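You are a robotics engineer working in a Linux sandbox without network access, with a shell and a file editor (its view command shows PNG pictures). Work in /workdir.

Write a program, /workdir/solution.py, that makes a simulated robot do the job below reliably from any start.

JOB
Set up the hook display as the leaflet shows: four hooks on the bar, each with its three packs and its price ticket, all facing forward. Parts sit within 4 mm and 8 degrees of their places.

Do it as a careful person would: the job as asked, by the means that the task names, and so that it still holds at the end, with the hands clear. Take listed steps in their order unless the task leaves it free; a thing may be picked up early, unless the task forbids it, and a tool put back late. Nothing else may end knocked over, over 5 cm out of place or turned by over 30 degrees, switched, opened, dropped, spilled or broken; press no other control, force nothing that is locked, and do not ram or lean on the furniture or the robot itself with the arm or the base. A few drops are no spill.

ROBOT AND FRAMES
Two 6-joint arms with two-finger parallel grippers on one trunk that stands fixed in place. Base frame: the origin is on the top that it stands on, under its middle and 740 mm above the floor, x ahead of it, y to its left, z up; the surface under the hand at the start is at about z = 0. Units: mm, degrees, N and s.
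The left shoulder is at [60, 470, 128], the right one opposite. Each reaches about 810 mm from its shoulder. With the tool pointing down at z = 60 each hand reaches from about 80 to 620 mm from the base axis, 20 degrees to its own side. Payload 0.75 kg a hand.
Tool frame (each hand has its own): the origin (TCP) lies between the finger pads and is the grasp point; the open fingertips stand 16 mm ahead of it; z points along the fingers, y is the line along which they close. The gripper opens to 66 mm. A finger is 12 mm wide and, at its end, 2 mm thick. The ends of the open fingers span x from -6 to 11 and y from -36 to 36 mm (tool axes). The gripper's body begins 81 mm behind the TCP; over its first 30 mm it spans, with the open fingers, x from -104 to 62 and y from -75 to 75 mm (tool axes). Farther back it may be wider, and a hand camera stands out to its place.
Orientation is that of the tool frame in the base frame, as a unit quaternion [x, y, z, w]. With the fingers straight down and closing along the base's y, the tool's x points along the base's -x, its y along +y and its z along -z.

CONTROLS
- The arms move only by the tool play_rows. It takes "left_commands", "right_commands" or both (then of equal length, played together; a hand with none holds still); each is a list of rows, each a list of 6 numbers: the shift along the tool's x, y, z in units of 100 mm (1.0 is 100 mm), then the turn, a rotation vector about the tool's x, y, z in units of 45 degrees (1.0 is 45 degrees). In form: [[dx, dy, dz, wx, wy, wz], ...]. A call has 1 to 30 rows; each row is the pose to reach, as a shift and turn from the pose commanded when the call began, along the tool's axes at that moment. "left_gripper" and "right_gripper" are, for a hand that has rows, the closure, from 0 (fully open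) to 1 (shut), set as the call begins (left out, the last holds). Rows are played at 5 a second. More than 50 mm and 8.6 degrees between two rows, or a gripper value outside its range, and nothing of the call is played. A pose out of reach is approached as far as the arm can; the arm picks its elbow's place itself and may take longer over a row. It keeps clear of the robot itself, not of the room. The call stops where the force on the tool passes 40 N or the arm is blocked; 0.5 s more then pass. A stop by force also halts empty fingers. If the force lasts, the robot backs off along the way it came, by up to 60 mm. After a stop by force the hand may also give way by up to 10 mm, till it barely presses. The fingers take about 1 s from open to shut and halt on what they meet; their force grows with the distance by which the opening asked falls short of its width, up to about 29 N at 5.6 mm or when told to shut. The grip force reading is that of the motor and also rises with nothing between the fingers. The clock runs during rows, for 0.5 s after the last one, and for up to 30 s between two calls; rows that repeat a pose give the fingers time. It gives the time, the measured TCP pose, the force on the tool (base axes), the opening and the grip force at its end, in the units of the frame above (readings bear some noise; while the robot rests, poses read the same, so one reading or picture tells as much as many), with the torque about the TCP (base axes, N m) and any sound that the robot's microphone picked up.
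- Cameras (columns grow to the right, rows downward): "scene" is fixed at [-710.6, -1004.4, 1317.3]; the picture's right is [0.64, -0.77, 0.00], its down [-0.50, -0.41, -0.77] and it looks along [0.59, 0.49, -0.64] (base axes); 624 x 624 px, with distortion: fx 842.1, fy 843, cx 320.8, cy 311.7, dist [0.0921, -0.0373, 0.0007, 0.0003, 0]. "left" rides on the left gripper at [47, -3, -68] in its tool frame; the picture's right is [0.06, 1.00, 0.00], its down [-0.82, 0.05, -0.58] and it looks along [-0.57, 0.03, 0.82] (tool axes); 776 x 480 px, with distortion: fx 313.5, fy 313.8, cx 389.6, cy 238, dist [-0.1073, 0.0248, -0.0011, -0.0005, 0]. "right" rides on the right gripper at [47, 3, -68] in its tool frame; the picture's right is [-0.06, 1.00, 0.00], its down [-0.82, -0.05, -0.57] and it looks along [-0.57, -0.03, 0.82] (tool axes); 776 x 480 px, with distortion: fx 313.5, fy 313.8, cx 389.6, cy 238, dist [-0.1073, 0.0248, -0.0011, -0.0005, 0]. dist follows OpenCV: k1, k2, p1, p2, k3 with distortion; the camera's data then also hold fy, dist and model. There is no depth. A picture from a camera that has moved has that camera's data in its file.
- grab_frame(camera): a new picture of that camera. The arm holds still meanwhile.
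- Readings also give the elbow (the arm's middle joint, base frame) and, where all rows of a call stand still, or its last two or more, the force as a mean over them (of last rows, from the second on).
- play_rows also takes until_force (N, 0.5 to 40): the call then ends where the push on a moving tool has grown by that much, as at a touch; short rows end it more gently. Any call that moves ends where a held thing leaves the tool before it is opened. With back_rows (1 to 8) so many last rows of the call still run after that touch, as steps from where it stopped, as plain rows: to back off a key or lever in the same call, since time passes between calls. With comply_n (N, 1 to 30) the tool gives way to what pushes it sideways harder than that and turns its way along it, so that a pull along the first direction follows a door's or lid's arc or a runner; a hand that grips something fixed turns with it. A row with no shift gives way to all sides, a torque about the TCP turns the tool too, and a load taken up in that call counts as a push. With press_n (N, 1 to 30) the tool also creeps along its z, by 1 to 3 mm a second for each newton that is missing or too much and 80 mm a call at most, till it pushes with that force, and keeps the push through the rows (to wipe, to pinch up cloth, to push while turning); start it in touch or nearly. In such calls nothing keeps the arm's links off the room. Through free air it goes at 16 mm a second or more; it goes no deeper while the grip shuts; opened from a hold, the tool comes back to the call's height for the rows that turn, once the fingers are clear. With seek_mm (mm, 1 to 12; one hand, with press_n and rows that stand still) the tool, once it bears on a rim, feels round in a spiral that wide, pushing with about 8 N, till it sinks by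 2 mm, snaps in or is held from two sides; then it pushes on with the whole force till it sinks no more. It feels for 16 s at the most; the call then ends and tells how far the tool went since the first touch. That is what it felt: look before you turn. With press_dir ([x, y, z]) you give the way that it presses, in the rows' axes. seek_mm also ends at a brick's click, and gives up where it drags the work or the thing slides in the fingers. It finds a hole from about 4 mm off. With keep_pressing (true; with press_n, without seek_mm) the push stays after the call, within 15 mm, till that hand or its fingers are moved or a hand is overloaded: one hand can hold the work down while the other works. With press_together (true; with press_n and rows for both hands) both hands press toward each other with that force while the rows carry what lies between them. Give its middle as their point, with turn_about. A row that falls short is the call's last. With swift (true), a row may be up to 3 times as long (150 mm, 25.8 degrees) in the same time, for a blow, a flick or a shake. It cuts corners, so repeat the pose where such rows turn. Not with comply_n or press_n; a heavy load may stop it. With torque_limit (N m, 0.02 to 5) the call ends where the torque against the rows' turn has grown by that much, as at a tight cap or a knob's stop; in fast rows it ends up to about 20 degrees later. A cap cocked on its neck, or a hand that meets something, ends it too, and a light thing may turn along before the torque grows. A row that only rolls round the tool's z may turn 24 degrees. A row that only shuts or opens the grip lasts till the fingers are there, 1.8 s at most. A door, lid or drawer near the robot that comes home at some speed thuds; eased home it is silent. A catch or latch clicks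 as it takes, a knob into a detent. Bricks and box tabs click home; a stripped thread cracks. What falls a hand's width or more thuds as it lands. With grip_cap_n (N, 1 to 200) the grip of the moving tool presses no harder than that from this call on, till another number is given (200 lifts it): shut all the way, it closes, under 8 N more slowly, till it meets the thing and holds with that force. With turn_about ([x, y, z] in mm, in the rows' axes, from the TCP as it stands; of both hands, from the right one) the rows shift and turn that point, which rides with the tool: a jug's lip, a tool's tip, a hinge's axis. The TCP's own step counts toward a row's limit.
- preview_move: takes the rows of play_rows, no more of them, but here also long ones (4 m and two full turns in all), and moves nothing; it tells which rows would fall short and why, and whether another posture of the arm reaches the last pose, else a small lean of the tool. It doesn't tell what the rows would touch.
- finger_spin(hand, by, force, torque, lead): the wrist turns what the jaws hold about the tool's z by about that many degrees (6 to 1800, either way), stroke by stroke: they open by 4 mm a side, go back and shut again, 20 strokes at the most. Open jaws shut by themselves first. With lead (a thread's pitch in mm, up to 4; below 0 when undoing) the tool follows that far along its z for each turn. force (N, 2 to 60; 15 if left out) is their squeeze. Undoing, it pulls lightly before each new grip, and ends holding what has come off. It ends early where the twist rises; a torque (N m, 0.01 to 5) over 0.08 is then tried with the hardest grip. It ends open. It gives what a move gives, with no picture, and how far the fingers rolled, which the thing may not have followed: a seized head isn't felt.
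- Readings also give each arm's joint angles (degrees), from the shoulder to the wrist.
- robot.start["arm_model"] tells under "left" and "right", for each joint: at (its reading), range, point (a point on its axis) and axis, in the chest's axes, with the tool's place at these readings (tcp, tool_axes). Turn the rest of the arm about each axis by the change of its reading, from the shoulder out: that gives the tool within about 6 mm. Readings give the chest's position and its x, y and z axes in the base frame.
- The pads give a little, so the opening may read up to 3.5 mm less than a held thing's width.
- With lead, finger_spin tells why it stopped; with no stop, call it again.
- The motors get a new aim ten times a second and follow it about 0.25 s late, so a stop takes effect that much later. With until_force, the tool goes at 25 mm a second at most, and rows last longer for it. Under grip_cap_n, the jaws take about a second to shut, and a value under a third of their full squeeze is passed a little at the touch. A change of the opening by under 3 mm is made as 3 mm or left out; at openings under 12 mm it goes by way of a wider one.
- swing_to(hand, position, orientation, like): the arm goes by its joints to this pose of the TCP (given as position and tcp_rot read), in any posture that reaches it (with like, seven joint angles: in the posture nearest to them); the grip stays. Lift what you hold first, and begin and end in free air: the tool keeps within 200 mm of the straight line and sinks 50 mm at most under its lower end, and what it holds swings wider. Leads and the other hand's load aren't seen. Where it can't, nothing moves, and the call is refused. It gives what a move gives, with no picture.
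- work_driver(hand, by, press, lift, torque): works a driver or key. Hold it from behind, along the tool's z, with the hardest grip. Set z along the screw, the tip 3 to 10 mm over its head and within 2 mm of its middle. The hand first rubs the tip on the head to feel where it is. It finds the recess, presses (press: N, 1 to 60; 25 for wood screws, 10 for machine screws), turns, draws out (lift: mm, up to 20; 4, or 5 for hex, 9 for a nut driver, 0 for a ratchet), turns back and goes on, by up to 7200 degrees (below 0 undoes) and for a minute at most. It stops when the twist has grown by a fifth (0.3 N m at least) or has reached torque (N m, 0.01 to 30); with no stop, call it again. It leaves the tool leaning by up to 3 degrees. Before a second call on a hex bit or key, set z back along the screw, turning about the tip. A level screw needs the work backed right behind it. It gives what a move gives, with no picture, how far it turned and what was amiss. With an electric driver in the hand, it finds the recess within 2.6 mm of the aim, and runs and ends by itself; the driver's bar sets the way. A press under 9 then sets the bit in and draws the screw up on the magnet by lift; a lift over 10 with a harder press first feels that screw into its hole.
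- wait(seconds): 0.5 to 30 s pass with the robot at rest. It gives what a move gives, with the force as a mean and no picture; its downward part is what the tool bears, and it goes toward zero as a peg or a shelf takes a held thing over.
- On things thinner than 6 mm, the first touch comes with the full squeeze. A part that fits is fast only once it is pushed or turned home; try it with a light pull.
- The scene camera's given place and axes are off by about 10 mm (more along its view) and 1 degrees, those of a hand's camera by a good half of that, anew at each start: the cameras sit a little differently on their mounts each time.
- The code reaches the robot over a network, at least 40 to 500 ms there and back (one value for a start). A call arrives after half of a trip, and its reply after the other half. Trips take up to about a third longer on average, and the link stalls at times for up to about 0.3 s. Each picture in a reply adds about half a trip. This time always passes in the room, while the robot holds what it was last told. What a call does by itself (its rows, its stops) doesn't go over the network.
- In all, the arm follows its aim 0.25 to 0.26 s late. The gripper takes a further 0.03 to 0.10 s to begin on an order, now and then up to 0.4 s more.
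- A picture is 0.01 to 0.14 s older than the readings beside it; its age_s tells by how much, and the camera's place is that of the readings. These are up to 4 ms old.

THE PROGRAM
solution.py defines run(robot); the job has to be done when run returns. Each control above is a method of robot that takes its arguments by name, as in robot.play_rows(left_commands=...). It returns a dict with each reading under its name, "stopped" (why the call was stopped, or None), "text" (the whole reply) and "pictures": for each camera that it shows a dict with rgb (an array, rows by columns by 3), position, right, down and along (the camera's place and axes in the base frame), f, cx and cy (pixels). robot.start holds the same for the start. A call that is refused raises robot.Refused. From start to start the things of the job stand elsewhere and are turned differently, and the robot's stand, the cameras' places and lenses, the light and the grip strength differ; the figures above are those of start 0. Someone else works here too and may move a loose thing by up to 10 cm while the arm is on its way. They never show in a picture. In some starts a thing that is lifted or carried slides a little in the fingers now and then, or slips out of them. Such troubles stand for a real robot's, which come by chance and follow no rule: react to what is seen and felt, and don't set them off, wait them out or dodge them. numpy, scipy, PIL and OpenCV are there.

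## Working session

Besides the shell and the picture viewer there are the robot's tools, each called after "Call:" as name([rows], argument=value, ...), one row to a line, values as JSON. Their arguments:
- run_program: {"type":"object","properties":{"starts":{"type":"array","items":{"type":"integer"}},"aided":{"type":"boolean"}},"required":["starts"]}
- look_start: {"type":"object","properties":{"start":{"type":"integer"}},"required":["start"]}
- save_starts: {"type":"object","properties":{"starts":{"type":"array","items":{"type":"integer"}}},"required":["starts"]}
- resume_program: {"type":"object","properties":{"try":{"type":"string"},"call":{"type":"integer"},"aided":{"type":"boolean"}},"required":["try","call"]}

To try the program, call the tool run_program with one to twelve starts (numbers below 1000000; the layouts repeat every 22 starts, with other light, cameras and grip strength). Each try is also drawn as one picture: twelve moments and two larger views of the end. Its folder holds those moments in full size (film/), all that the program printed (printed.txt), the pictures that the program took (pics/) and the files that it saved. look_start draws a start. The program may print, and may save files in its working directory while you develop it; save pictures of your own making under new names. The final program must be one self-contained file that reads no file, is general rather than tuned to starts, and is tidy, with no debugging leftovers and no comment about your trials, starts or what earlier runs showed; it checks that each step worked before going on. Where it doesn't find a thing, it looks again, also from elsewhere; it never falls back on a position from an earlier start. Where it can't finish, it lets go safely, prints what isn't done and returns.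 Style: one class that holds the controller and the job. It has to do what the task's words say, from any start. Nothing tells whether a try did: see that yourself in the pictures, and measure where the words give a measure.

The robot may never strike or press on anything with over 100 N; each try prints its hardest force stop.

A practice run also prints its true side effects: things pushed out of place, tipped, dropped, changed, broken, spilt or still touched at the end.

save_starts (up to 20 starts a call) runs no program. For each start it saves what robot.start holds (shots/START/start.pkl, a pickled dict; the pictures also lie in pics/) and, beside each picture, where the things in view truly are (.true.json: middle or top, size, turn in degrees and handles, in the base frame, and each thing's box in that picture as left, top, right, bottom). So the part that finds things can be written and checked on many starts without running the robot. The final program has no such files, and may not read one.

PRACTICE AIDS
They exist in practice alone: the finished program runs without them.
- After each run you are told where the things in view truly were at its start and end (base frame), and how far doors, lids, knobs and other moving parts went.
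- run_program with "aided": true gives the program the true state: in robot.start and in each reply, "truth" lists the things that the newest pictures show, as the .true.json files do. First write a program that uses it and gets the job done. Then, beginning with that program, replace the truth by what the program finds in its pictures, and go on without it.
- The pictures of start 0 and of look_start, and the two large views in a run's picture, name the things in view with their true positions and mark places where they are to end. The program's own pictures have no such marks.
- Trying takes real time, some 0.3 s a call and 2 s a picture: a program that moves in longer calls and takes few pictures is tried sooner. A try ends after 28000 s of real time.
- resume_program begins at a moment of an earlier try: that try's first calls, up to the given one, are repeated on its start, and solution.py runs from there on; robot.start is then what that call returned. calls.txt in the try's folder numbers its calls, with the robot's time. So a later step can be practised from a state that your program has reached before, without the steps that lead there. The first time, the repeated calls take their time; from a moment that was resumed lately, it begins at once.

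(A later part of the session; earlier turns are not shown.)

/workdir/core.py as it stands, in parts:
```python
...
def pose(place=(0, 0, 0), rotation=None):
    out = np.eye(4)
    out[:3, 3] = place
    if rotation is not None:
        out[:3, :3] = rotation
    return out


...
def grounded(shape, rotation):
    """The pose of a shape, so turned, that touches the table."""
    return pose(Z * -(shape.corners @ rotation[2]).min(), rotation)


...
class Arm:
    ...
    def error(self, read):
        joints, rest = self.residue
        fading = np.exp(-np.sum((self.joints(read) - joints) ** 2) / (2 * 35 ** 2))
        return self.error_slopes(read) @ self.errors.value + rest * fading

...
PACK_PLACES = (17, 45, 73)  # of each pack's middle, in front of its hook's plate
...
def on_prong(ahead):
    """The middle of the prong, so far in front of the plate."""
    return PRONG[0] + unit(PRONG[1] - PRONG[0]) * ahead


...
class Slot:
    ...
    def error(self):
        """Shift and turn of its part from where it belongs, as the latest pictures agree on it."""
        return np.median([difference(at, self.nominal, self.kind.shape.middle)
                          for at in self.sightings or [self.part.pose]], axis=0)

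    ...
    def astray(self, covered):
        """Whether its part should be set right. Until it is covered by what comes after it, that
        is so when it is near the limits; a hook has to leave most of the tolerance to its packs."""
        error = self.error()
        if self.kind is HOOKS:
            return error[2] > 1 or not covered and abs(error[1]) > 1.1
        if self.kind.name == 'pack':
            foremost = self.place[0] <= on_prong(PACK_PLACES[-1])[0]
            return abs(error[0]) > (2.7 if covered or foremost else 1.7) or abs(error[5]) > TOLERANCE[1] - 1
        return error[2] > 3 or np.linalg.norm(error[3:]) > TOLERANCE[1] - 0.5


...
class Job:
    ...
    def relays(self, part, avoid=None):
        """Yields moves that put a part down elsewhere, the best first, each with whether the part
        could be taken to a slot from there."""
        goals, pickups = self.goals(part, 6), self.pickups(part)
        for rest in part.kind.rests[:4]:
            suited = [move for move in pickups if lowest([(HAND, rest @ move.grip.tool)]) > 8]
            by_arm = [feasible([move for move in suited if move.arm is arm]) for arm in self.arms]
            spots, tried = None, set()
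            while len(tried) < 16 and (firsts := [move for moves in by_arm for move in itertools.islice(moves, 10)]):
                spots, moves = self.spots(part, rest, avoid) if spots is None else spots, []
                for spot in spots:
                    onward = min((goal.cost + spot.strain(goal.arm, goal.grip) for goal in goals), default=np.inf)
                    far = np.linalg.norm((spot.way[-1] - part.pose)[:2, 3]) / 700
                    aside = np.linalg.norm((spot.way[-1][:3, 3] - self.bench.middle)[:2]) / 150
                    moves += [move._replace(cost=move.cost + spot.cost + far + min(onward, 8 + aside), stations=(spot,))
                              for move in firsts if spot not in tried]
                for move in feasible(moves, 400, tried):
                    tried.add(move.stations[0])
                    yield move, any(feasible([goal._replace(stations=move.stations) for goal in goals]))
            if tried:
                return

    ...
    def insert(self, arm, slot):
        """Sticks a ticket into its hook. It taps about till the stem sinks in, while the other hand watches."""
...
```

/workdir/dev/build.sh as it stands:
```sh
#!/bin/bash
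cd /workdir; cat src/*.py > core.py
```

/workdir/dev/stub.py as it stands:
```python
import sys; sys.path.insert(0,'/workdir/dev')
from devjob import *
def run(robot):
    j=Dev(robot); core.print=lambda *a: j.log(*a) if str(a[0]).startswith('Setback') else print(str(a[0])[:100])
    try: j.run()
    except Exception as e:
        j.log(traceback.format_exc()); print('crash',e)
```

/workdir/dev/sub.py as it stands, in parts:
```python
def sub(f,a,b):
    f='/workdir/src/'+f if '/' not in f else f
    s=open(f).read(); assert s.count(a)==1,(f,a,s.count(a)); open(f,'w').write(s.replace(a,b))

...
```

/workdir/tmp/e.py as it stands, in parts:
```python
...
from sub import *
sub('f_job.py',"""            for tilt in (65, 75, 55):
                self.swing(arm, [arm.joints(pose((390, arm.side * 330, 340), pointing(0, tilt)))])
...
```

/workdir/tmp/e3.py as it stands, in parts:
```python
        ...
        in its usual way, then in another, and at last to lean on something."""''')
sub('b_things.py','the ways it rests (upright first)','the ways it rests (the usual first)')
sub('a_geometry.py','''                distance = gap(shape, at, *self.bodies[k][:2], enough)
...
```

View /workdir/tmp/m.jpg

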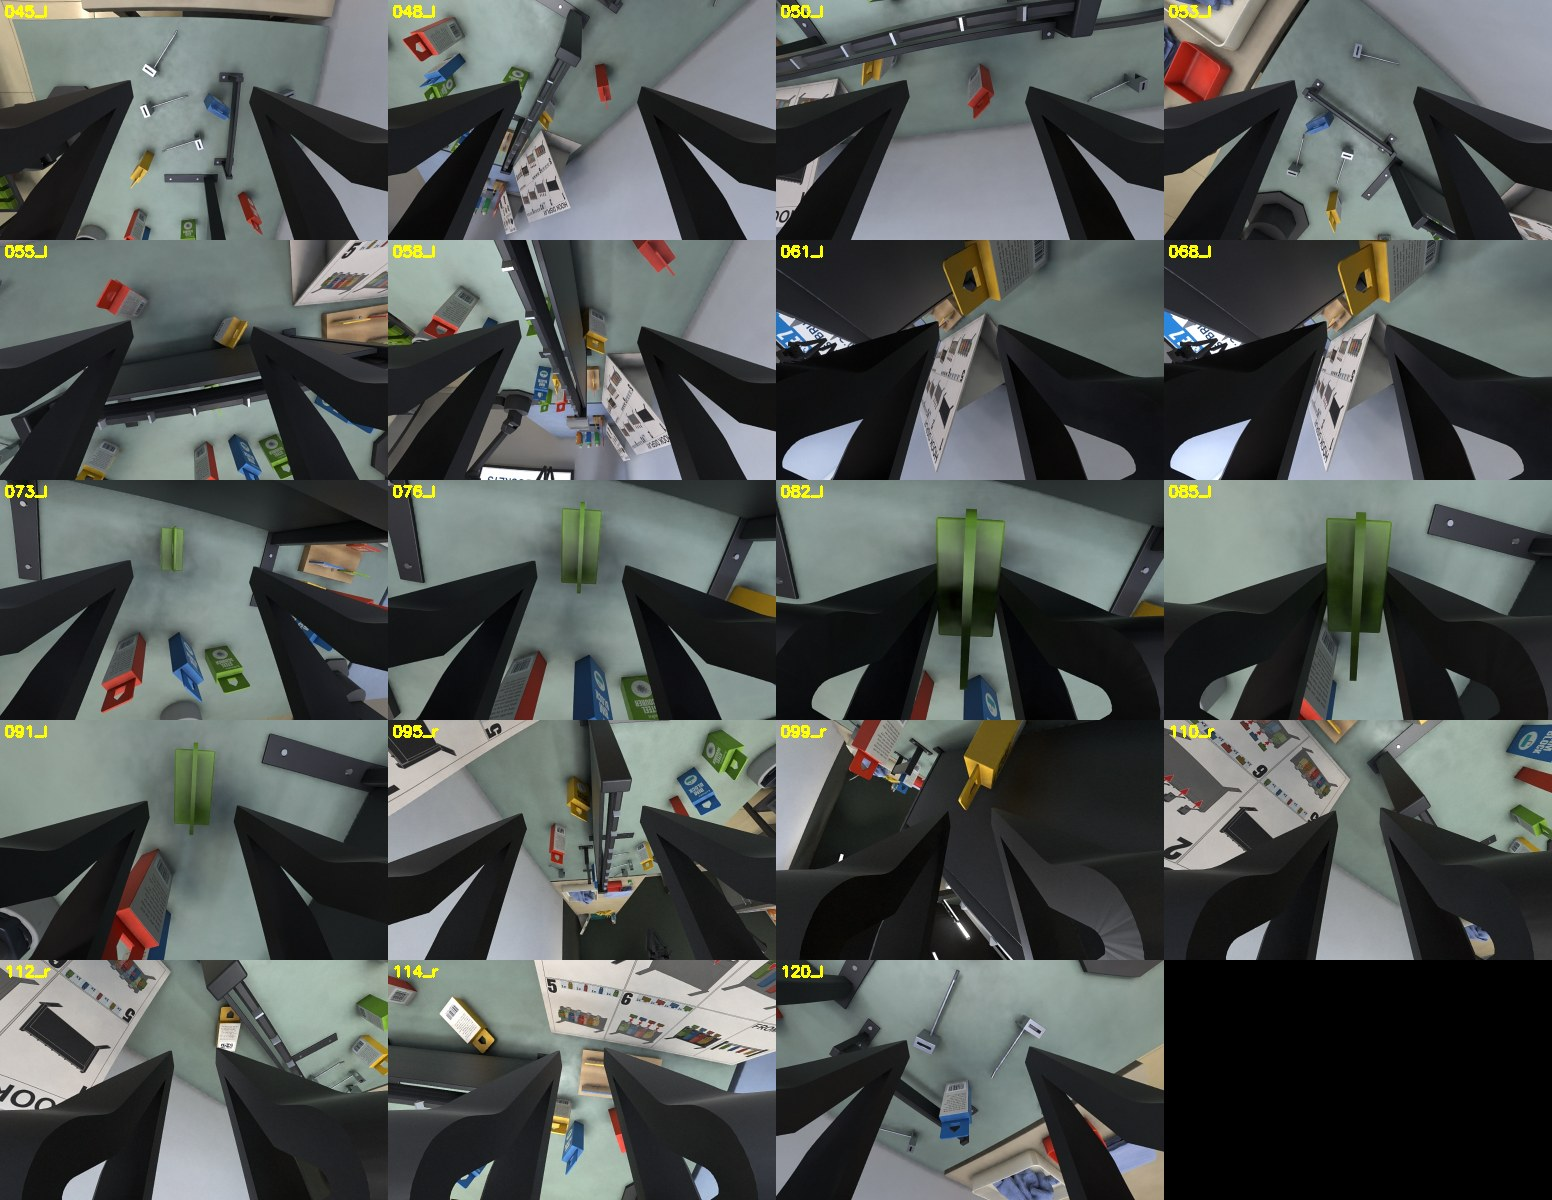

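```bash
cd /workdir && grep -h "FINAL.*pack 3" runs/032*/log.txt | cut -d']' -f2- | awk '{$1="";print}' | head -60; grep -h FINAL runs/032_start61/log.txt | cut -d']' -f2-; sed -n 45,90p runs/033_start65/calls.txt | tr '\n' ';'
```

```text
 green pack 3 [-0.7 -0.9 -2.8 0.1 -0.1 -0. ] True
 blue pack 3 [-2.2 0.5 -2.7 -0.1 -0.2 -0.5] True
 red pack 3 [ 0.6 0.5 -2.4 -0.1 -0.1 0.1] True
 yellow pack 3 [ 1.9 0.8 -2.7 -0. -0.1 0.2] True
 green pack 3 [ 0. 0.7 -3.1 0.2 -0.2 -0.2] True
 blue pack 3 [ 0.9 -0.5 -2.9 0.2 0.1 0.2] True
 red pack 3 [ 0.8 -2.5 -2.9 -1.1 -0.2 0. ] True
 yellow pack 3 [-0.3 -0. -2.8 -0.8 -0.3 -0.1] True
 green pack 3 [ 0.2 -1.4 -2.9 -0. 0. -0.1] True
 blue pack 3 [ 0.6 0.3 -2.6 0.1 -0.1 0.1] True
 red pack 3 [-0. 0.4 -2.6 -0. -0.2 0.4] True
 yellow pack 3 [ 0.9 1.6 -2.5 -0.5 -0.3 -0. ] True
 green pack 3 [ 0.5 0.3 -2.7 0.3 -0.1 -0. ] True
 blue pack 3 [ 0.1 -0.3 -2.2 0.1 -0.1 -0. ] True
 red pack 3 [-0.2 0.1 -2.7 -0. -0.1 0.3] True
 yellow pack 3 [-1.7 0.1 -2.7 -0.6 -0.2 0.2] True
 green pack 3 [-1. -0.2 -2.7 -0.2 0.1 0.2] True
 blue pack 3 [ 0.6 0.6 -2.6 0.1 -0.2 -0.1] True
 red pack 3 [ 1.1 0.1 -2.7 -0.2 -0.2 0.2] True
 yellow pack 3 [-1.4 -1.9 -4. -0.1 0.1 0.1] False
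 green pack 3 [-1.1 0.2 -2.8 -0.1 -0.1 -0.5] True
 blue pack 3 [ 0.3 -0.4 -2.7 -0.1 -0.4 -0.5] True
 red pack 3 [ 0.7 -0.7 -2.8 -0. -0.2 -0. ] True
 yellow pack 3 [ 1.1 -0.1 -2.9 0.2 -0.1 -0.1] True
 FINAL hook 1 [-0.4 -0.5 -1.7  0.  -2.1 -0.1] True
 FINAL hook 2 [-0.4 -0.1 -1.7  0.  -2.1 -0.3] True
 FINAL hook 3 [-0.2  0.4 -1.7 -0.  -1.9  0. ] True
 FINAL hook 4 [ 0.  -0.4 -1.7  0.  -1.8 -0.2] True
 FINAL green pack 1 [-0.  -0.2 -0.9  0.1  0.1  0.1] True
 FINAL blue pack 1 [-1.   0.7 -0.9 -0.  -0.2 -0.1] True
 FINAL red pack 1 [ 0.8  0.3 -1.2  0.2 -0.1 -0.1] True
 FINAL yellow pack 1 [ 0.5 -0.5 -2.6 -0.2  0.1 -0.2] True
 FINAL green pack 2 [-0.5  0.2 -2.1  0.3  0.1  0. ] True
 FINAL blue pack 2 [-0.2  0.5 -1.8  0.1 -0.1  0.1] True
 FINAL red pack 2 [ 0.6  0.4 -2.1  0.1  0.   0. ] True
 FINAL yellow pack 2 [ 0.4 -0.1 -3.1 -0.1  0.   0.3] True
 FINAL green pack 3 [-1.  -0.2 -2.7 -0.2  0.1  0.2] True
 FINAL blue pack 3 [ 0.6  0.6 -2.6  0.1 -0.2 -0.1] True
 FINAL red pack 3 [ 1.1  0.1 -2.7 -0.2 -0.2  0.2] True
 FINAL yellow pack 3 [-1.4 -1.9 -4.  -0.1  0.1  0.1] False
 FINAL green ticket [-1.4 -1.4  0.3  0.1 -2.  -0.1] True
 FINAL blue ticket [-1.6  0.5  0.1  0.2 -2.7 -0.1] True
 FINAL red ticket [-1.5 -0.  -0.1  0.1 -2.4  0.4] True
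 FINAL yellow ticket [-1.4  0.  -2.3 -3.1 -1.9 -0.5] True
45 175.0 s grab_frame;46 177.0 s play_rows;47 177.8 s play_rows;48 179.6 s play_rows;49 180.8 s play_rows;50 182.4 s play_rows;51 182.4 s grab_frame;52 213.7 s play_rows;53 218.5 s play_rows;54 220.1 s play_rows;55 220.2 s grab_frame;56 221.7 s play_rows;57 223.6 s play_rows;58 223.7 s grab_frame;59 225.7 s play_rows;60 226.5 s play_rows;61 228.4 s play_rows;62 229.6 s play_rows;63 229.7 s grab_frame;64 235.4 s play_rows;65 237.0 s play_rows;66 237.1 s grab_frame;67 239.2 s play_rows;68 240.6 s play_rows;69 242.6 s play_rows;70 244.2 s play_rows;71 244.3 s grab_frame;72 278.0 s play_rows;73 281.3 s play_rows;74 281.4 s grab_frame;75 284.4 s play_rows;76 289.2 s play_rows;77 290.2 s play_rows;78 290.3 s grab_frame;79 293.5 s play_rows;80 294.3 s play_rows;81 295.9 s play_rows;82 297.5 s play_rows;83 299.6 s wait;84 300.8 s play_rows;85 306.0 s play_rows;86 309.2 s play_rows;87 309.4 s grab_frame;88 311.1 s play_rows;89 311.2 s grab_frame;90 316.7 s play_rows;
```

```bash
cd /workdir && cat src/c_vision.py
```

```text
# ------------------------------------------------------------------------------------- pictures

class View:
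    """A picture without distortion, turned upright, and the pose of the camera that took it."""

    maps = {}
    numbers = itertools.count()

    def __init__(self, picture, gains=1):
        height, width = picture['rgb'].shape[:2]
        self.size = np.array([int(width * 1.16), int(height * 1.1)])
        self.f = picture['f']
        self.centre = (self.size - 1) / 2
        key = (picture['f'], picture['cx'], picture['cy'])
        if key not in View.maps:
            lens = np.array([[self.f, 0, picture['cx']], [0, picture.get('fy', self.f), picture['cy']], [0, 0, 1]])
            plain = np.array([[-self.f, 0, self.centre[0]], [0, -self.f, self.centre[1]], [0, 0, 1]])
            u, v = cv2.initUndistortRectifyMap(lens, np.array(picture.get('dist', np.zeros(5)), float),
                                               None, plain, tuple(self.size), cv2.CV_32FC1)
            View.maps[key] = u, v, (u > 2) & (u < width - 3) & (v > 2) & (v < height - 3)
        u, v, self.valid = View.maps[key]
        self.rgb = cv2.remap(np.ascontiguousarray(picture['rgb']), u, v, cv2.INTER_CUBIC,
                             borderMode=cv2.BORDER_REPLICATE)
        self.smooth = cv2.GaussianBlur(self.rgb * np.float32(gains), (0, 0), 0.8)
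        self.pose = camera_pose(picture)
        self.pivot = np.zeros(3)
        self.anchor, self.spread = self.pose, None
        self.riders = []  # (shape, pose in the camera's frame) of what moves with the camera
        self.number, self.located = next(View.numbers), False
        self._ridges = {}
        hue, saturation, value = cv2.split(cv2.cvtColor(self.smooth / 255, cv2.COLOR_RGB2HSV))
        coloured = self.valid & (saturation * value > 0.075)
        self.tint = {colour: coloured & (abs(wrap(hue - middle)) < span) & (saturation > least)
                     for colour, (middle, span, _, least) in HUES.items()}
        self.paint = {colour: tint & (saturation > HUES[colour][2]) for colour, tint in self.tint.items()}

    loosen = Body.loosen

    def white_balance(self):
        """The gains for red, green and blue that would give the table in this picture its true colour."""
        pixels = self.project(np.mgrid[50:600:10, -500:500:10, :1].reshape(3, -1).T)[0]
        columns, rows = pixels[self.read(self.valid, pixels) > 0].astype(int).T
        colours = self.smooth[rows, columns] + 0.01
        gains = TABLE_COLOUR * colours[:, 1:2] / colours
        plausible = (abs(gains - 1) < 0.2).all(1) & (colours[:, 1] > 65)
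        return np.median(gains[plausible], axis=0) if plausible.sum() > 100 else np.ones(3)

    def gradients(self, image):
        """Twice the direction of the edge at each pixel, as cosine and sine, and its strength."""
        gx, gy = (cv2.Sobel(image, -1, *d, scale=0.125) for d in ((1, 0), (0, 1)))
        total = np.ones((1, 3), np.float32)
        c, s = cv2.transform(gx * gx - gy * gy, total), cv2.transform(2 * gx * gy, total)
        energy = cv2.magnitude(c, s) + 1e-6
        floor = (2.0 + 0.022 * cv2.transform(image, total / 3)) ** 2
        return c / energy, s / energy, energy / (energy + floor)

    def ridges(self, shrink):
        """For eight directions, a shrunk map of how near an edge of that direction is."""
        if shrink not in self._ridges:
            base = 2 if shrink > 2 else 1
            image = self.smooth if base == 1 else cv2.resize(self.smooth, None, fx=0.5, fy=0.5,
                                                             interpolation=cv2.INTER_AREA)
            c, s, strength = self.gradients(image)
            width = shrink // base
            maps = []
            for a in np.arange(8) * np.pi / 4:
                agree = np.maximum(c * math.cos(a) + s * math.sin(a) - 0.6, 0) * 2.5
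                spread = cv2.dilate(strength * agree, np.ones((width | 1,) * 2, np.uint8))
                small = cv2.resize(spread, tuple(self.size // shrink), interpolation=cv2.INTER_AREA)
                small = cv2.GaussianBlur(small, (0, 0), 0.7)
                small -= 0.7 * cv2.blur(small, (11, 11))
                maps.append(cv2.copyMakeBorder(small, 1, 1, 1, 1, cv2.BORDER_CONSTANT))
            self._ridges[shrink] = np.array(maps)
        return self._ridges[shrink]

    def ridge_score(self, pixels, normals, shrink):
        """How well pixels with these normals lie on edges."""
        maps = self.ridges(shrink)
        high, wide = maps.shape[1:]
        direction = np.rint(np.arctan2(normals[..., 1], normals[..., 0]) * (8 / np.pi)).astype(np.int32) % 8
        u = np.clip((pixels[..., 0] + 0.5) / shrink + 1, 0, wide - 1).astype(np.int32)
        v = np.clip((pixels[..., 1] + 0.5) / shrink + 1, 0, high - 1).astype(np.int32)
        return maps.ravel()[(direction * high + v) * wide + u]

    @property
    def eye(self):
        return self.pose[:3, 3]

    def project(self, points):
        """Pixels and depths of points."""
        local = (points - self.eye) @ self.pose[:3, :3]
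        depth = local[..., 2]
        return local[..., :2] / np.maximum(depth, 1)[..., None] * self.f + self.centre, depth

    def rays(self, pixels):
        flat = (np.asarray(pixels, float) - self.centre) / self.f
        return np.concatenate([flat, np.ones(flat.shape[:-1] + (1,))], -1) @ self.pose[:3, :3].T

    def on_level(self, pixels, z):
        rays = self.rays(pixels)
        return self.eye + rays * ((z - self.eye[2]) / np.minimum(rays[..., 2:], -1e-3))

    def surfaced(self, body):
        """The pose of a body, moved along the line of sight if it would else be sunk in the table."""
        away = body.middle - self.eye
        return shifted(body.pose, away / min(away[2], -30) * max(-lowest([(body.shape, body.pose)]), 0))

    def read(self, image, pixels, outside=0):
        """The values of an image at the nearest pixels."""
        at = np.rint(np.clip(pixels, -1, self.size)).astype(int)
        inside = ((at >= 0) & (at < self.size)).all(-1)
        at = np.clip(at, 0, self.size - 1)
        return np.where(inside, image[at[..., 1], at[..., 0]], outside)

    def hidden(self, points, bodies, own=None):
        """Which points lie behind the bodies or behind what rides with the camera."""
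        hidden = np.zeros(len(points), bool)
        rays = points - self.eye
        length = np.linalg.norm(rays, axis=1)
        rays = rays / length[:, None]
        placed = [(b.shape, b.pose, -0.15 if b is own else 0.4) for b in bodies]
        placed += [(shape, self.pose @ at, 0.8) for shape, at in self.riders]
        for shape, at, margin in placed:
            to = apply(at, shape.middle) - self.eye
            ahead = np.clip(rays @ to, 0, length)
            near = ~hidden & (to @ to - 2 * ahead * (rays @ to) + ahead ** 2 < (shape.radius + 1) ** 2)
            if near.any():
                back = inverse(at)
                hidden[near] = shape.hides(apply(back, self.eye), apply(back, points[near]), margin)
        return hidden

    def edges(self, body, others=(), gap=3.0):
        """Indices of a body's edge samples in sight, about a gap of pixels apart, and which of
        them lie on its outline."""
        shape = body.shape
        eye = apply(inverse(body.pose), self.eye)
        index = np.flatnonzero(shape.real)
        to_eye = eye - shape.points[index]
        facing = np.einsum('nkj,nj->nk', shape.sides[index], to_eye) > 0
        outline = facing[:, 0] != facing[:, 1]
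        keep = np.where(shape.rounded[index], outline, facing.any(1))
        index, outline = index[keep], outline[keep]
        points = apply(body.pose, shape.points[index])
        pixels, depth = self.project(points)
        ahead = self.project(points + shape.along[index] @ body.pose[:3, :3].T * shape.spacing)[0]
        keep = ((depth > 15) & (self.read(self.valid, pixels) > 0)
                & (shape.rank[index] * gap < np.linalg.norm(ahead - pixels, axis=1)))
        index, outline, points = index[keep], outline[keep], points[keep]
        keep = ~self.hidden(points, [body] + [b for b in others if b is not body], body)
        return index[keep], outline[keep]

    def trace(self, body, index):
        """Points, pixels and outward picture normals of edge samples."""
        shape, rotation = body.shape, body.pose[:3, :3]
        points = apply(body.pose, shape.points[index])
        across = np.cross(points - self.eye, shape.along[index] @ rotation.T)
        across *= np.where((across * (shape.sides[index].sum(1) @ rotation.T)).sum(1) < 0, -1, 1)[:, None]
        return points, self.project(points)[0], unit(across @ self.pose[:3, :2])

    def rim(self, body, others=(), gap=3.0):
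        """The same for the samples in sight on a body's outline."""
        index, outline = self.edges(body, others, gap)
        return self.trace(body, index[outline])

    def search(self, pixels, normals, reach):
        """Offset along each normal to the likeliest edge within reach, and that edge's strength."""
        half = int(np.ceil(reach)) + 2
        steps = np.arange(-half, half + 1)
        line = pixels[:, None] + normals[:, None] * steps[:, None]
        along = np.c_[normals[:, 1], -normals[:, 0]][:, None] * 1.3
        strips = [cv2.remap(self.smooth, (line + k * along).astype(np.float32), None, cv2.INTER_LINEAR,
                            borderMode=cv2.BORDER_REPLICATE) for k in (-1, 0, 1)]
        mean = sum(strips) / 3
        across = np.linalg.norm(mean[:, 2:] - mean[:, :-2], axis=2) / 2
        askew = np.linalg.norm(strips[2] - strips[0], axis=2)[:, 1:-1] / 2.6
        slope = np.maximum(across - askew, 0) / (2.0 + 0.022 * mean[:, 1:-1].mean(2))
        peak = (across[:, 1:-1] >= across[:, :-2]) & (across[:, 1:-1] > across[:, 2:])
        strength = slope[:, 1:-1] ** 2 / (1 + slope[:, 1:-1] ** 2) * peak
        best = (strength * (1 + 0.1 * np.log1p(slope[:, 1:-1]))
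                * np.exp(-(steps[2:-2] / reach) ** 2)).argmax(1)
        rows = np.arange(len(pixels))
        before, top, after = (across[rows, best + k] for k in range(3))
        fine = np.clip((before - after) / np.minimum(2 * (before - 2 * top + after), -1e-6), -0.5, 0.5)
        return steps[2:-2][best] + fine, strength[rows, best]

    def agreement(self, body, others):
        """The samples in sight on a body's outline, and how surely (0 to 1) each lies on an edge."""
        points, pixels, normals = self.rim(body, others)
        if not len(pixels):
            return points, np.zeros(0)
        offset, strength = self.search(pixels, normals, 2.0)
        return points, (abs(offset) < 1.5) * np.minimum(strength / 0.5, 1)

    def support(self, body, others=()):
        """The share of a body's outline that lies on edges, and how many samples are in sight."""
        found = self.agreement(body, others)[1]
        return found.sum() / max(len(found), 1), len(found)

    def sees(self, body, points, normals, others, grazing=0.15):
        """Which points on a body's surface face the camera, which are in sight, and their pixels."""
        eye = apply(inverse(body.pose), self.eye)
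        facing = (unit(eye - points) * normals).sum(1) > grazing
        facing[facing] = ~body.shape.hides(eye, points[facing], -0.15)
        points = apply(body.pose, points)
        pixels, depth = self.project(points)
        seen = facing & (depth > 15) & (self.read(self.valid, pixels) > 0)
        seen[seen] = ~self.hidden(points[seen], [b for b in others if b is not body])
        return facing, seen, pixels

    def rate(self, kind, poses, shrink, paint):
        """How well the edges, and a blurred mask of its colour, show a part at each of many poses."""
        shape, index = kind.shape, kind.sample
        local = (inverse(self.pose) @ poses)[:, :3].astype(np.float32)
        eyes = -np.einsum('nji,nj->ni', local[:, :, :3], local[:, :, 3])

        def facing(points, normals):
            return eyes @ normals.T.astype(np.float32) > (points * normals).sum(1)

        def placed(vectors, weight, n, m):
            return (local @ np.c_[vectors, np.full(len(vectors), weight)].T.astype(np.float32))[n, :, m]

        one, other = (facing(shape.points[index], shape.sides[index, k]) for k in (0, 1))
        n, m = np.nonzero(np.where(shape.rounded[index], one != other, one | other))
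        points, along = placed(shape.points[index], 1, n, m), placed(shape.along[index], 0, n, m)
        flat = points[:, :2] / np.maximum(points[:, 2:], 1)
        normals = (along[:, :2] - flat * along[:, 2:])[:, ::-1] * np.float32([1, -1])
        found = self.ridge_score(flat * self.f + self.centre, normals, shrink)
        score = np.bincount(n, found * np.minimum(np.hypot(*normals.T), 1), len(poses)) / len(n) * len(poses)
        if paint is not None:
            plain = np.flatnonzero(~kind.printed)[::4]
            n, m = np.nonzero(facing(kind.skin[plain], kind.normals[plain]))
            points = placed(kind.skin[plain], 1, n, m)
            found = self.read(paint, points[:, :2] / np.maximum(points[:, 2:], 1) * self.f + self.centre)
            score += 0.5 * np.bincount(n, found, len(poses)) / (np.bincount(n, None, len(poses)) + 2)
        return score

    def guesses(self, kind, pixels, rests, paint, dice, count=4000):
        """The few poses, best first, in which a part that rests in one of these ways on the table
        and covers some of these pixels matches the picture best."""
        def spun(poses, degrees):
            out = poses.copy()
            out[:, :3, :3] = Rotation.from_rotvec(degrees, degrees=True).as_matrix() @ poses[:, :3, :3]
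            out[:, :3, 3] += (poses[:, :3, :3] - out[:, :3, :3]) @ kind.shape.middle
            return out

        poses = spun(rests[dice.integers(len(rests), size=count)], np.outer(dice.uniform(0, 360, count), Z))
        marks = kind.skin[~kind.printed] if kind.colour else kind.shape.points[kind.shape.real]
        marks = np.einsum('nij,nj->ni', poses[:, :3, :3], dice.choice(marks, count)) + poses[:, :3, 3]
        poses[:, :3, 3] += self.on_level(dice.choice(pixels, count), marks[:, 2:]) - marks
        scale = np.median((poses[:, :3, 3] - self.eye) @ self.pose[:3, 2]) / self.f
        tumbling = len(rests) > 10
        ends = np.c_[[kind.shape.low, kind.shape.high], [1, 1]]
        for shrink, blur in ((8, 7), (8, 4), (4, 3), (4, 2), (2, 0)):
            order = np.argsort(-self.rate(kind, poses, shrink, paint))[:300]
            spots = (poses[order] @ ends.T).reshape(len(order), -1)
            leaders = []
            for k in range(len(order)):
                if (np.linalg.norm(spots[leaders] - spots[k], axis=1) > (blur or 5) * 1.5 * scale).all():
                    leaders.append(k)
                    if len(leaders) == 24:
                        break
            poses = poses[order[leaders]]
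            if blur:
                step = 0.6 * blur * scale
                jitter = dice.normal(size=(len(poses) * 40, 6)) * [1, 1, 0.3, 0.2, 0.2, 1.5]
                if tumbling:
                    jitter = dice.normal(size=jitter.shape) * [1, 1, 1, 3, 3, 1.5]
                tried = spun(np.repeat(poses, 40, 0), jitter[:, 3:] * step)
                tried[:, :3, 3] += jitter[:, :3] * step
                poses = np.vstack([poses, tried])
        return poses

    def silhouette(self, placed, grow=0):
        """Mask of the pixels that the given (shape, pose) pairs cover."""
        mask = np.zeros(self.size[::-1], np.uint8)
        for shape, at in placed:
            local = inverse(self.pose) @ at
            for solid in shape.solids:
                corners = apply(local, solid.corners)
                front = corners[:, 2] > 8
                if not front.any():
                    continue
                if not front.all():
                    a, b = corners[front][:, None], corners[~front][None]
                    cut = a + (b - a) * ((a[..., 2:] - 8) / (a[..., 2:] - b[..., 2:]))
                    corners = np.vstack([corners[front], cut.reshape(-1, 3)])
                pixels = corners[:, :2] / corners[:, 2:] * self.f + self.centre
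                cv2.fillConvexPoly(mask, cv2.convexHull((pixels * 8).astype(np.int32)), 1, shift=3)
        if grow:
            kernel = cv2.getStructuringElement(cv2.MORPH_ELLIPSE, (2 * abs(grow) + 1,) * 2)
            mask = cv2.dilate(mask, kernel) if grow > 0 else cv2.erode(mask, kernel)
        return mask > 0


def fit(views, bodies, others=(), reaches=(8, 5, 3, 2, 2), gap=3.0):
    """Moves the loosened views and bodies till the bodies' edges lie on those in the pictures."""
    loose = [item for item in (*views, *bodies) if item.spread is not None]
    slot = {id(item): slice(6 * k, 6 * k + 6) for k, item in enumerate(loose)}
    everything = list(bodies) + [b for b in others if b not in bodies]
    normal_matrix = np.zeros((6 * len(loose),) * 2)
    for reach in reaches:
        matches = []
        for view, body in itertools.product(views, bodies):
            if view.spread is None and body.spread is None:
                continue
            index, outline = view.edges(body, everything, gap)
            if len(index) > 3:
                _, pixels, normals = view.trace(body, index)
                offset, strength = view.search(pixels, normals, reach)
                matches.append((view, body, body.shape.points[index], normals,
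                                (pixels * normals).sum(1) + offset, strength * np.where(outline, 1, 0.7)))
        for scale in (0.6 * reach, 0.4 * reach, 0.3 * reach):
            normal_matrix = np.zeros((6 * len(loose),) * 2)
            pull = np.zeros(6 * len(loose))
            for item in loose:
                k = slot[id(item)]
                normal_matrix[k, k] = np.diag(item.spread ** -2.0)
                pull[k] = difference(item.anchor, item.pose, item.pivot) / item.spread ** 2
            for view, body, local, normals, found, strength in matches:
                points = apply(body.pose, local)
                pixels, depth = view.project(points)
                miss = found - (pixels * normals).sum(1)
                weight = strength / (1 + (miss / scale) ** 2) ** 2 / (0.6 * reach) ** 2
                lean = -((pixels - view.centre) * normals).sum(1) / view.f
                slope = np.c_[normals, lean] @ view.pose[:3, :3].T * (view.f / np.maximum(depth, 10))[:, None]
                rows = [(slot[id(item)], sign * np.c_[slope, np.radians(
                            np.cross(points - apply(item.pose, item.pivot), slope))])
                        for item, sign in ((view, -1), (body, 1)) if item.spread is not None]
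                for k, a in rows:
                    pull[k] += a.T @ (weight * miss)
                    for j, b in rows:
                        normal_matrix[k, j] += a.T @ (weight[:, None] * b)
            step = np.linalg.solve(normal_matrix, pull)
            for item in loose:
                item.pose = nudged(item.pose, step[slot[id(item)]], apply(item.pose, item.pivot))
    doubt = np.linalg.inv(normal_matrix)
    for item in loose:
        item.doubt = doubt[slot[id(item)], slot[id(item)]]


def hunt(view, item, bodies, others=(), tries=3):
    """Searches the spread of a loosened item (the view or one body) for the pose that the picture
    supports best, and leaves the item there. Returns that support."""
    everything = list(bodies) + [b for b in others if b not in bodies]
    dice = np.random.default_rng(0)
    traces = [view.trace(b, view.edges(b, everything, 4.0)[0]) for b in bodies]
    points, pixels, normals = (np.vstack([t[k] for t in traces]) for k in range(3))
    if len(points) < 10:
        return 0.0
    keep = dice.permutation(len(points))[:260]
    points, pixels, normals = points[keep], pixels[keep], normals[keep]
    start, pivot = item.pose, apply(item.pose, item.pivot)
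    sign = -0.1 if item is view else 0.1
    motion = np.array([(view.project(apply(nudged(np.eye(4), sign * e, pivot), points))[0] - pixels) * 10
                       for e in np.eye(6)])
    effect = np.einsum('kni,ni->kn', motion, normals)
    effect = effect @ effect.T / len(points)
    offset = difference(start, item.anchor, item.pivot)
    steps = np.vstack([np.zeros(6), dice.normal(size=(2500, 6)) * item.spread - offset])
    for shrink, blur in ((8, 7), (8, 4), (4, 3), (4, 2), (2, 1.2), (2, 0)):
        moved = pixels.astype(np.float32) + (steps @ motion.reshape(6, -1)).astype(np.float32).reshape(
            len(steps), -1, 2)
        score = view.ridge_score(moved, normals, shrink).mean(1)
        score -= 0.003 * (((steps + offset) / item.spread) ** 2).sum(1)
        leaders = []
        for k in np.argsort(-score)[:400]:
            gaps = steps[k] - np.array(leaders).reshape(-1, 6)
            if (np.einsum('ni,ij,nj->n', gaps, effect, gaps) > (blur or 3) ** 2).all():
                leaders.append(steps[k])
                if len(leaders) == 20:
                    break
        steps = np.array(leaders)
        if blur:
            scatter = np.linalg.inv(np.diag(3 / item.spread ** 2) + 4 * effect / blur ** 2)
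            jitter = dice.multivariate_normal(np.zeros(6), scatter, (len(steps), 70))
            steps = np.vstack([steps, (steps[:, None] + jitter).reshape(-1, 6)])
    held = [(x, x.spread) for x in (view, *bodies) if x is not item]
    for x, _ in held:
        x.spread = None
    results = []
    for step in steps[:tries]:
        item.pose = nudged(start, step, pivot)
        fit([view], bodies, others, (5, 3, 2, 2))
        found = np.array([view.support(b, everything) for b in bodies])
        total = found[:, 0] @ found[:, 1]
        stray = ((difference(item.pose, item.anchor, item.pivot) / item.spread) ** 2).sum()
        share = total / max(found[:, 1].sum(), 1)
        results.append((total / (found[:, 1].sum() + 20) - 0.003 * stray, share, item.pose, item.doubt))
    for x, spread in held:
        x.spread = spread
    _, share, item.pose, item.doubt = max(results, key=lambda r: r[0])
    return share
```

```bash
cd /workdir && cat dev/sub.py && python - <<'E'
import sys; sys.path.insert(0,'dev')
from sub import *
sub('f_job',"for rest in part.kind.rests[:4]:","for rest in (*part.kind.rests[:4], grounded(part.shape, part.pose[:3, :3])):")
sub('b_things',"""            foremost = self.place[0] <= on_prong(PACK_PLACES[-1])[0]
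            return abs(error[0]) > (2.7 if covered or foremost else 1.7) or""","""            return abs(error[0]) > (2.7 if covered else 1.8) or""")
E
dev/build.sh; grep -n "def grounded" -A6 core.py; grep -n "2.7 if" core.py; cp dev/stub.py solution.py
```

```text
def sub(f,a,b):
    f='/workdir/src/'+f if '/' not in f else f
    s=open(f).read(); assert s.count(a)==1,(f,a,s.count(a)); open(f,'w').write(s.replace(a,b))

def block(f,start,end,new):
    f='/workdir/src/'+f if '/' not in f else f
    s=open(f).read(); assert s.count(start)==1,(start,s.count(start)); i=s.index(start); j=s.index(end,i+1) if end else len(s)
    open(f,'w').write(s[:i]+new+s[j:])
222:def grounded(shape, rotation):
223-    """The pose of a shape, so turned, that touches the table."""
224-    return pose(Z * -(shape.corners @ rotation[2]).min(), rotation)
225-
226-
227-def lowest(placed):
228-    """The height of the lowest corner of some (shape, pose) pairs."""
829:            return abs(error[0]) > (2.7 if covered or foremost else 1.7) or abs(error[5]) > TOLERANCE[1] - 1
Traceback (most recent call last):
  File "<stdin>", line 3, in <module>
  File "/workdir/dev/sub.py", line 3, in sub
    s=open(f).read(); assert s.count(a)==1,(f,a,s.count(a)); open(f,'w').write(s.replace(a,b))
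      ~~~~^^^
FileNotFoundError: [Errno 2] No such file or directory: '/workdir/src/f_job'
```

```bash
cd /workdir && python - <<'E'
import sys; sys.path.insert(0,'dev')
from sub import *
sub('f_job.py',"for rest in part.kind.rests[:4]:","for rest in (*part.kind.rests[:4], grounded(part.shape, part.pose[:3, :3])):")
sub('b_things.py',"""            foremost = self.place[0] <= on_prong(PACK_PLACES[-1])[0]
            return abs(error[0]) > (2.7 if covered or foremost else 1.7) or""","""            return abs(error[0]) > (2.7 if covered else 1.8) or""")
E
dev/build.sh; grep -n "2.7 if" core.py; cp dev/stub.py solution.py; python -c "import solution"; df -h /workdir | tail -1
```

```text
828:            return abs(error[0]) > (2.7 if covered else 1.8) or abs(error[5]) > TOLERANCE[1] - 1
/dev/vda        252G   13G   69G  16% /
```

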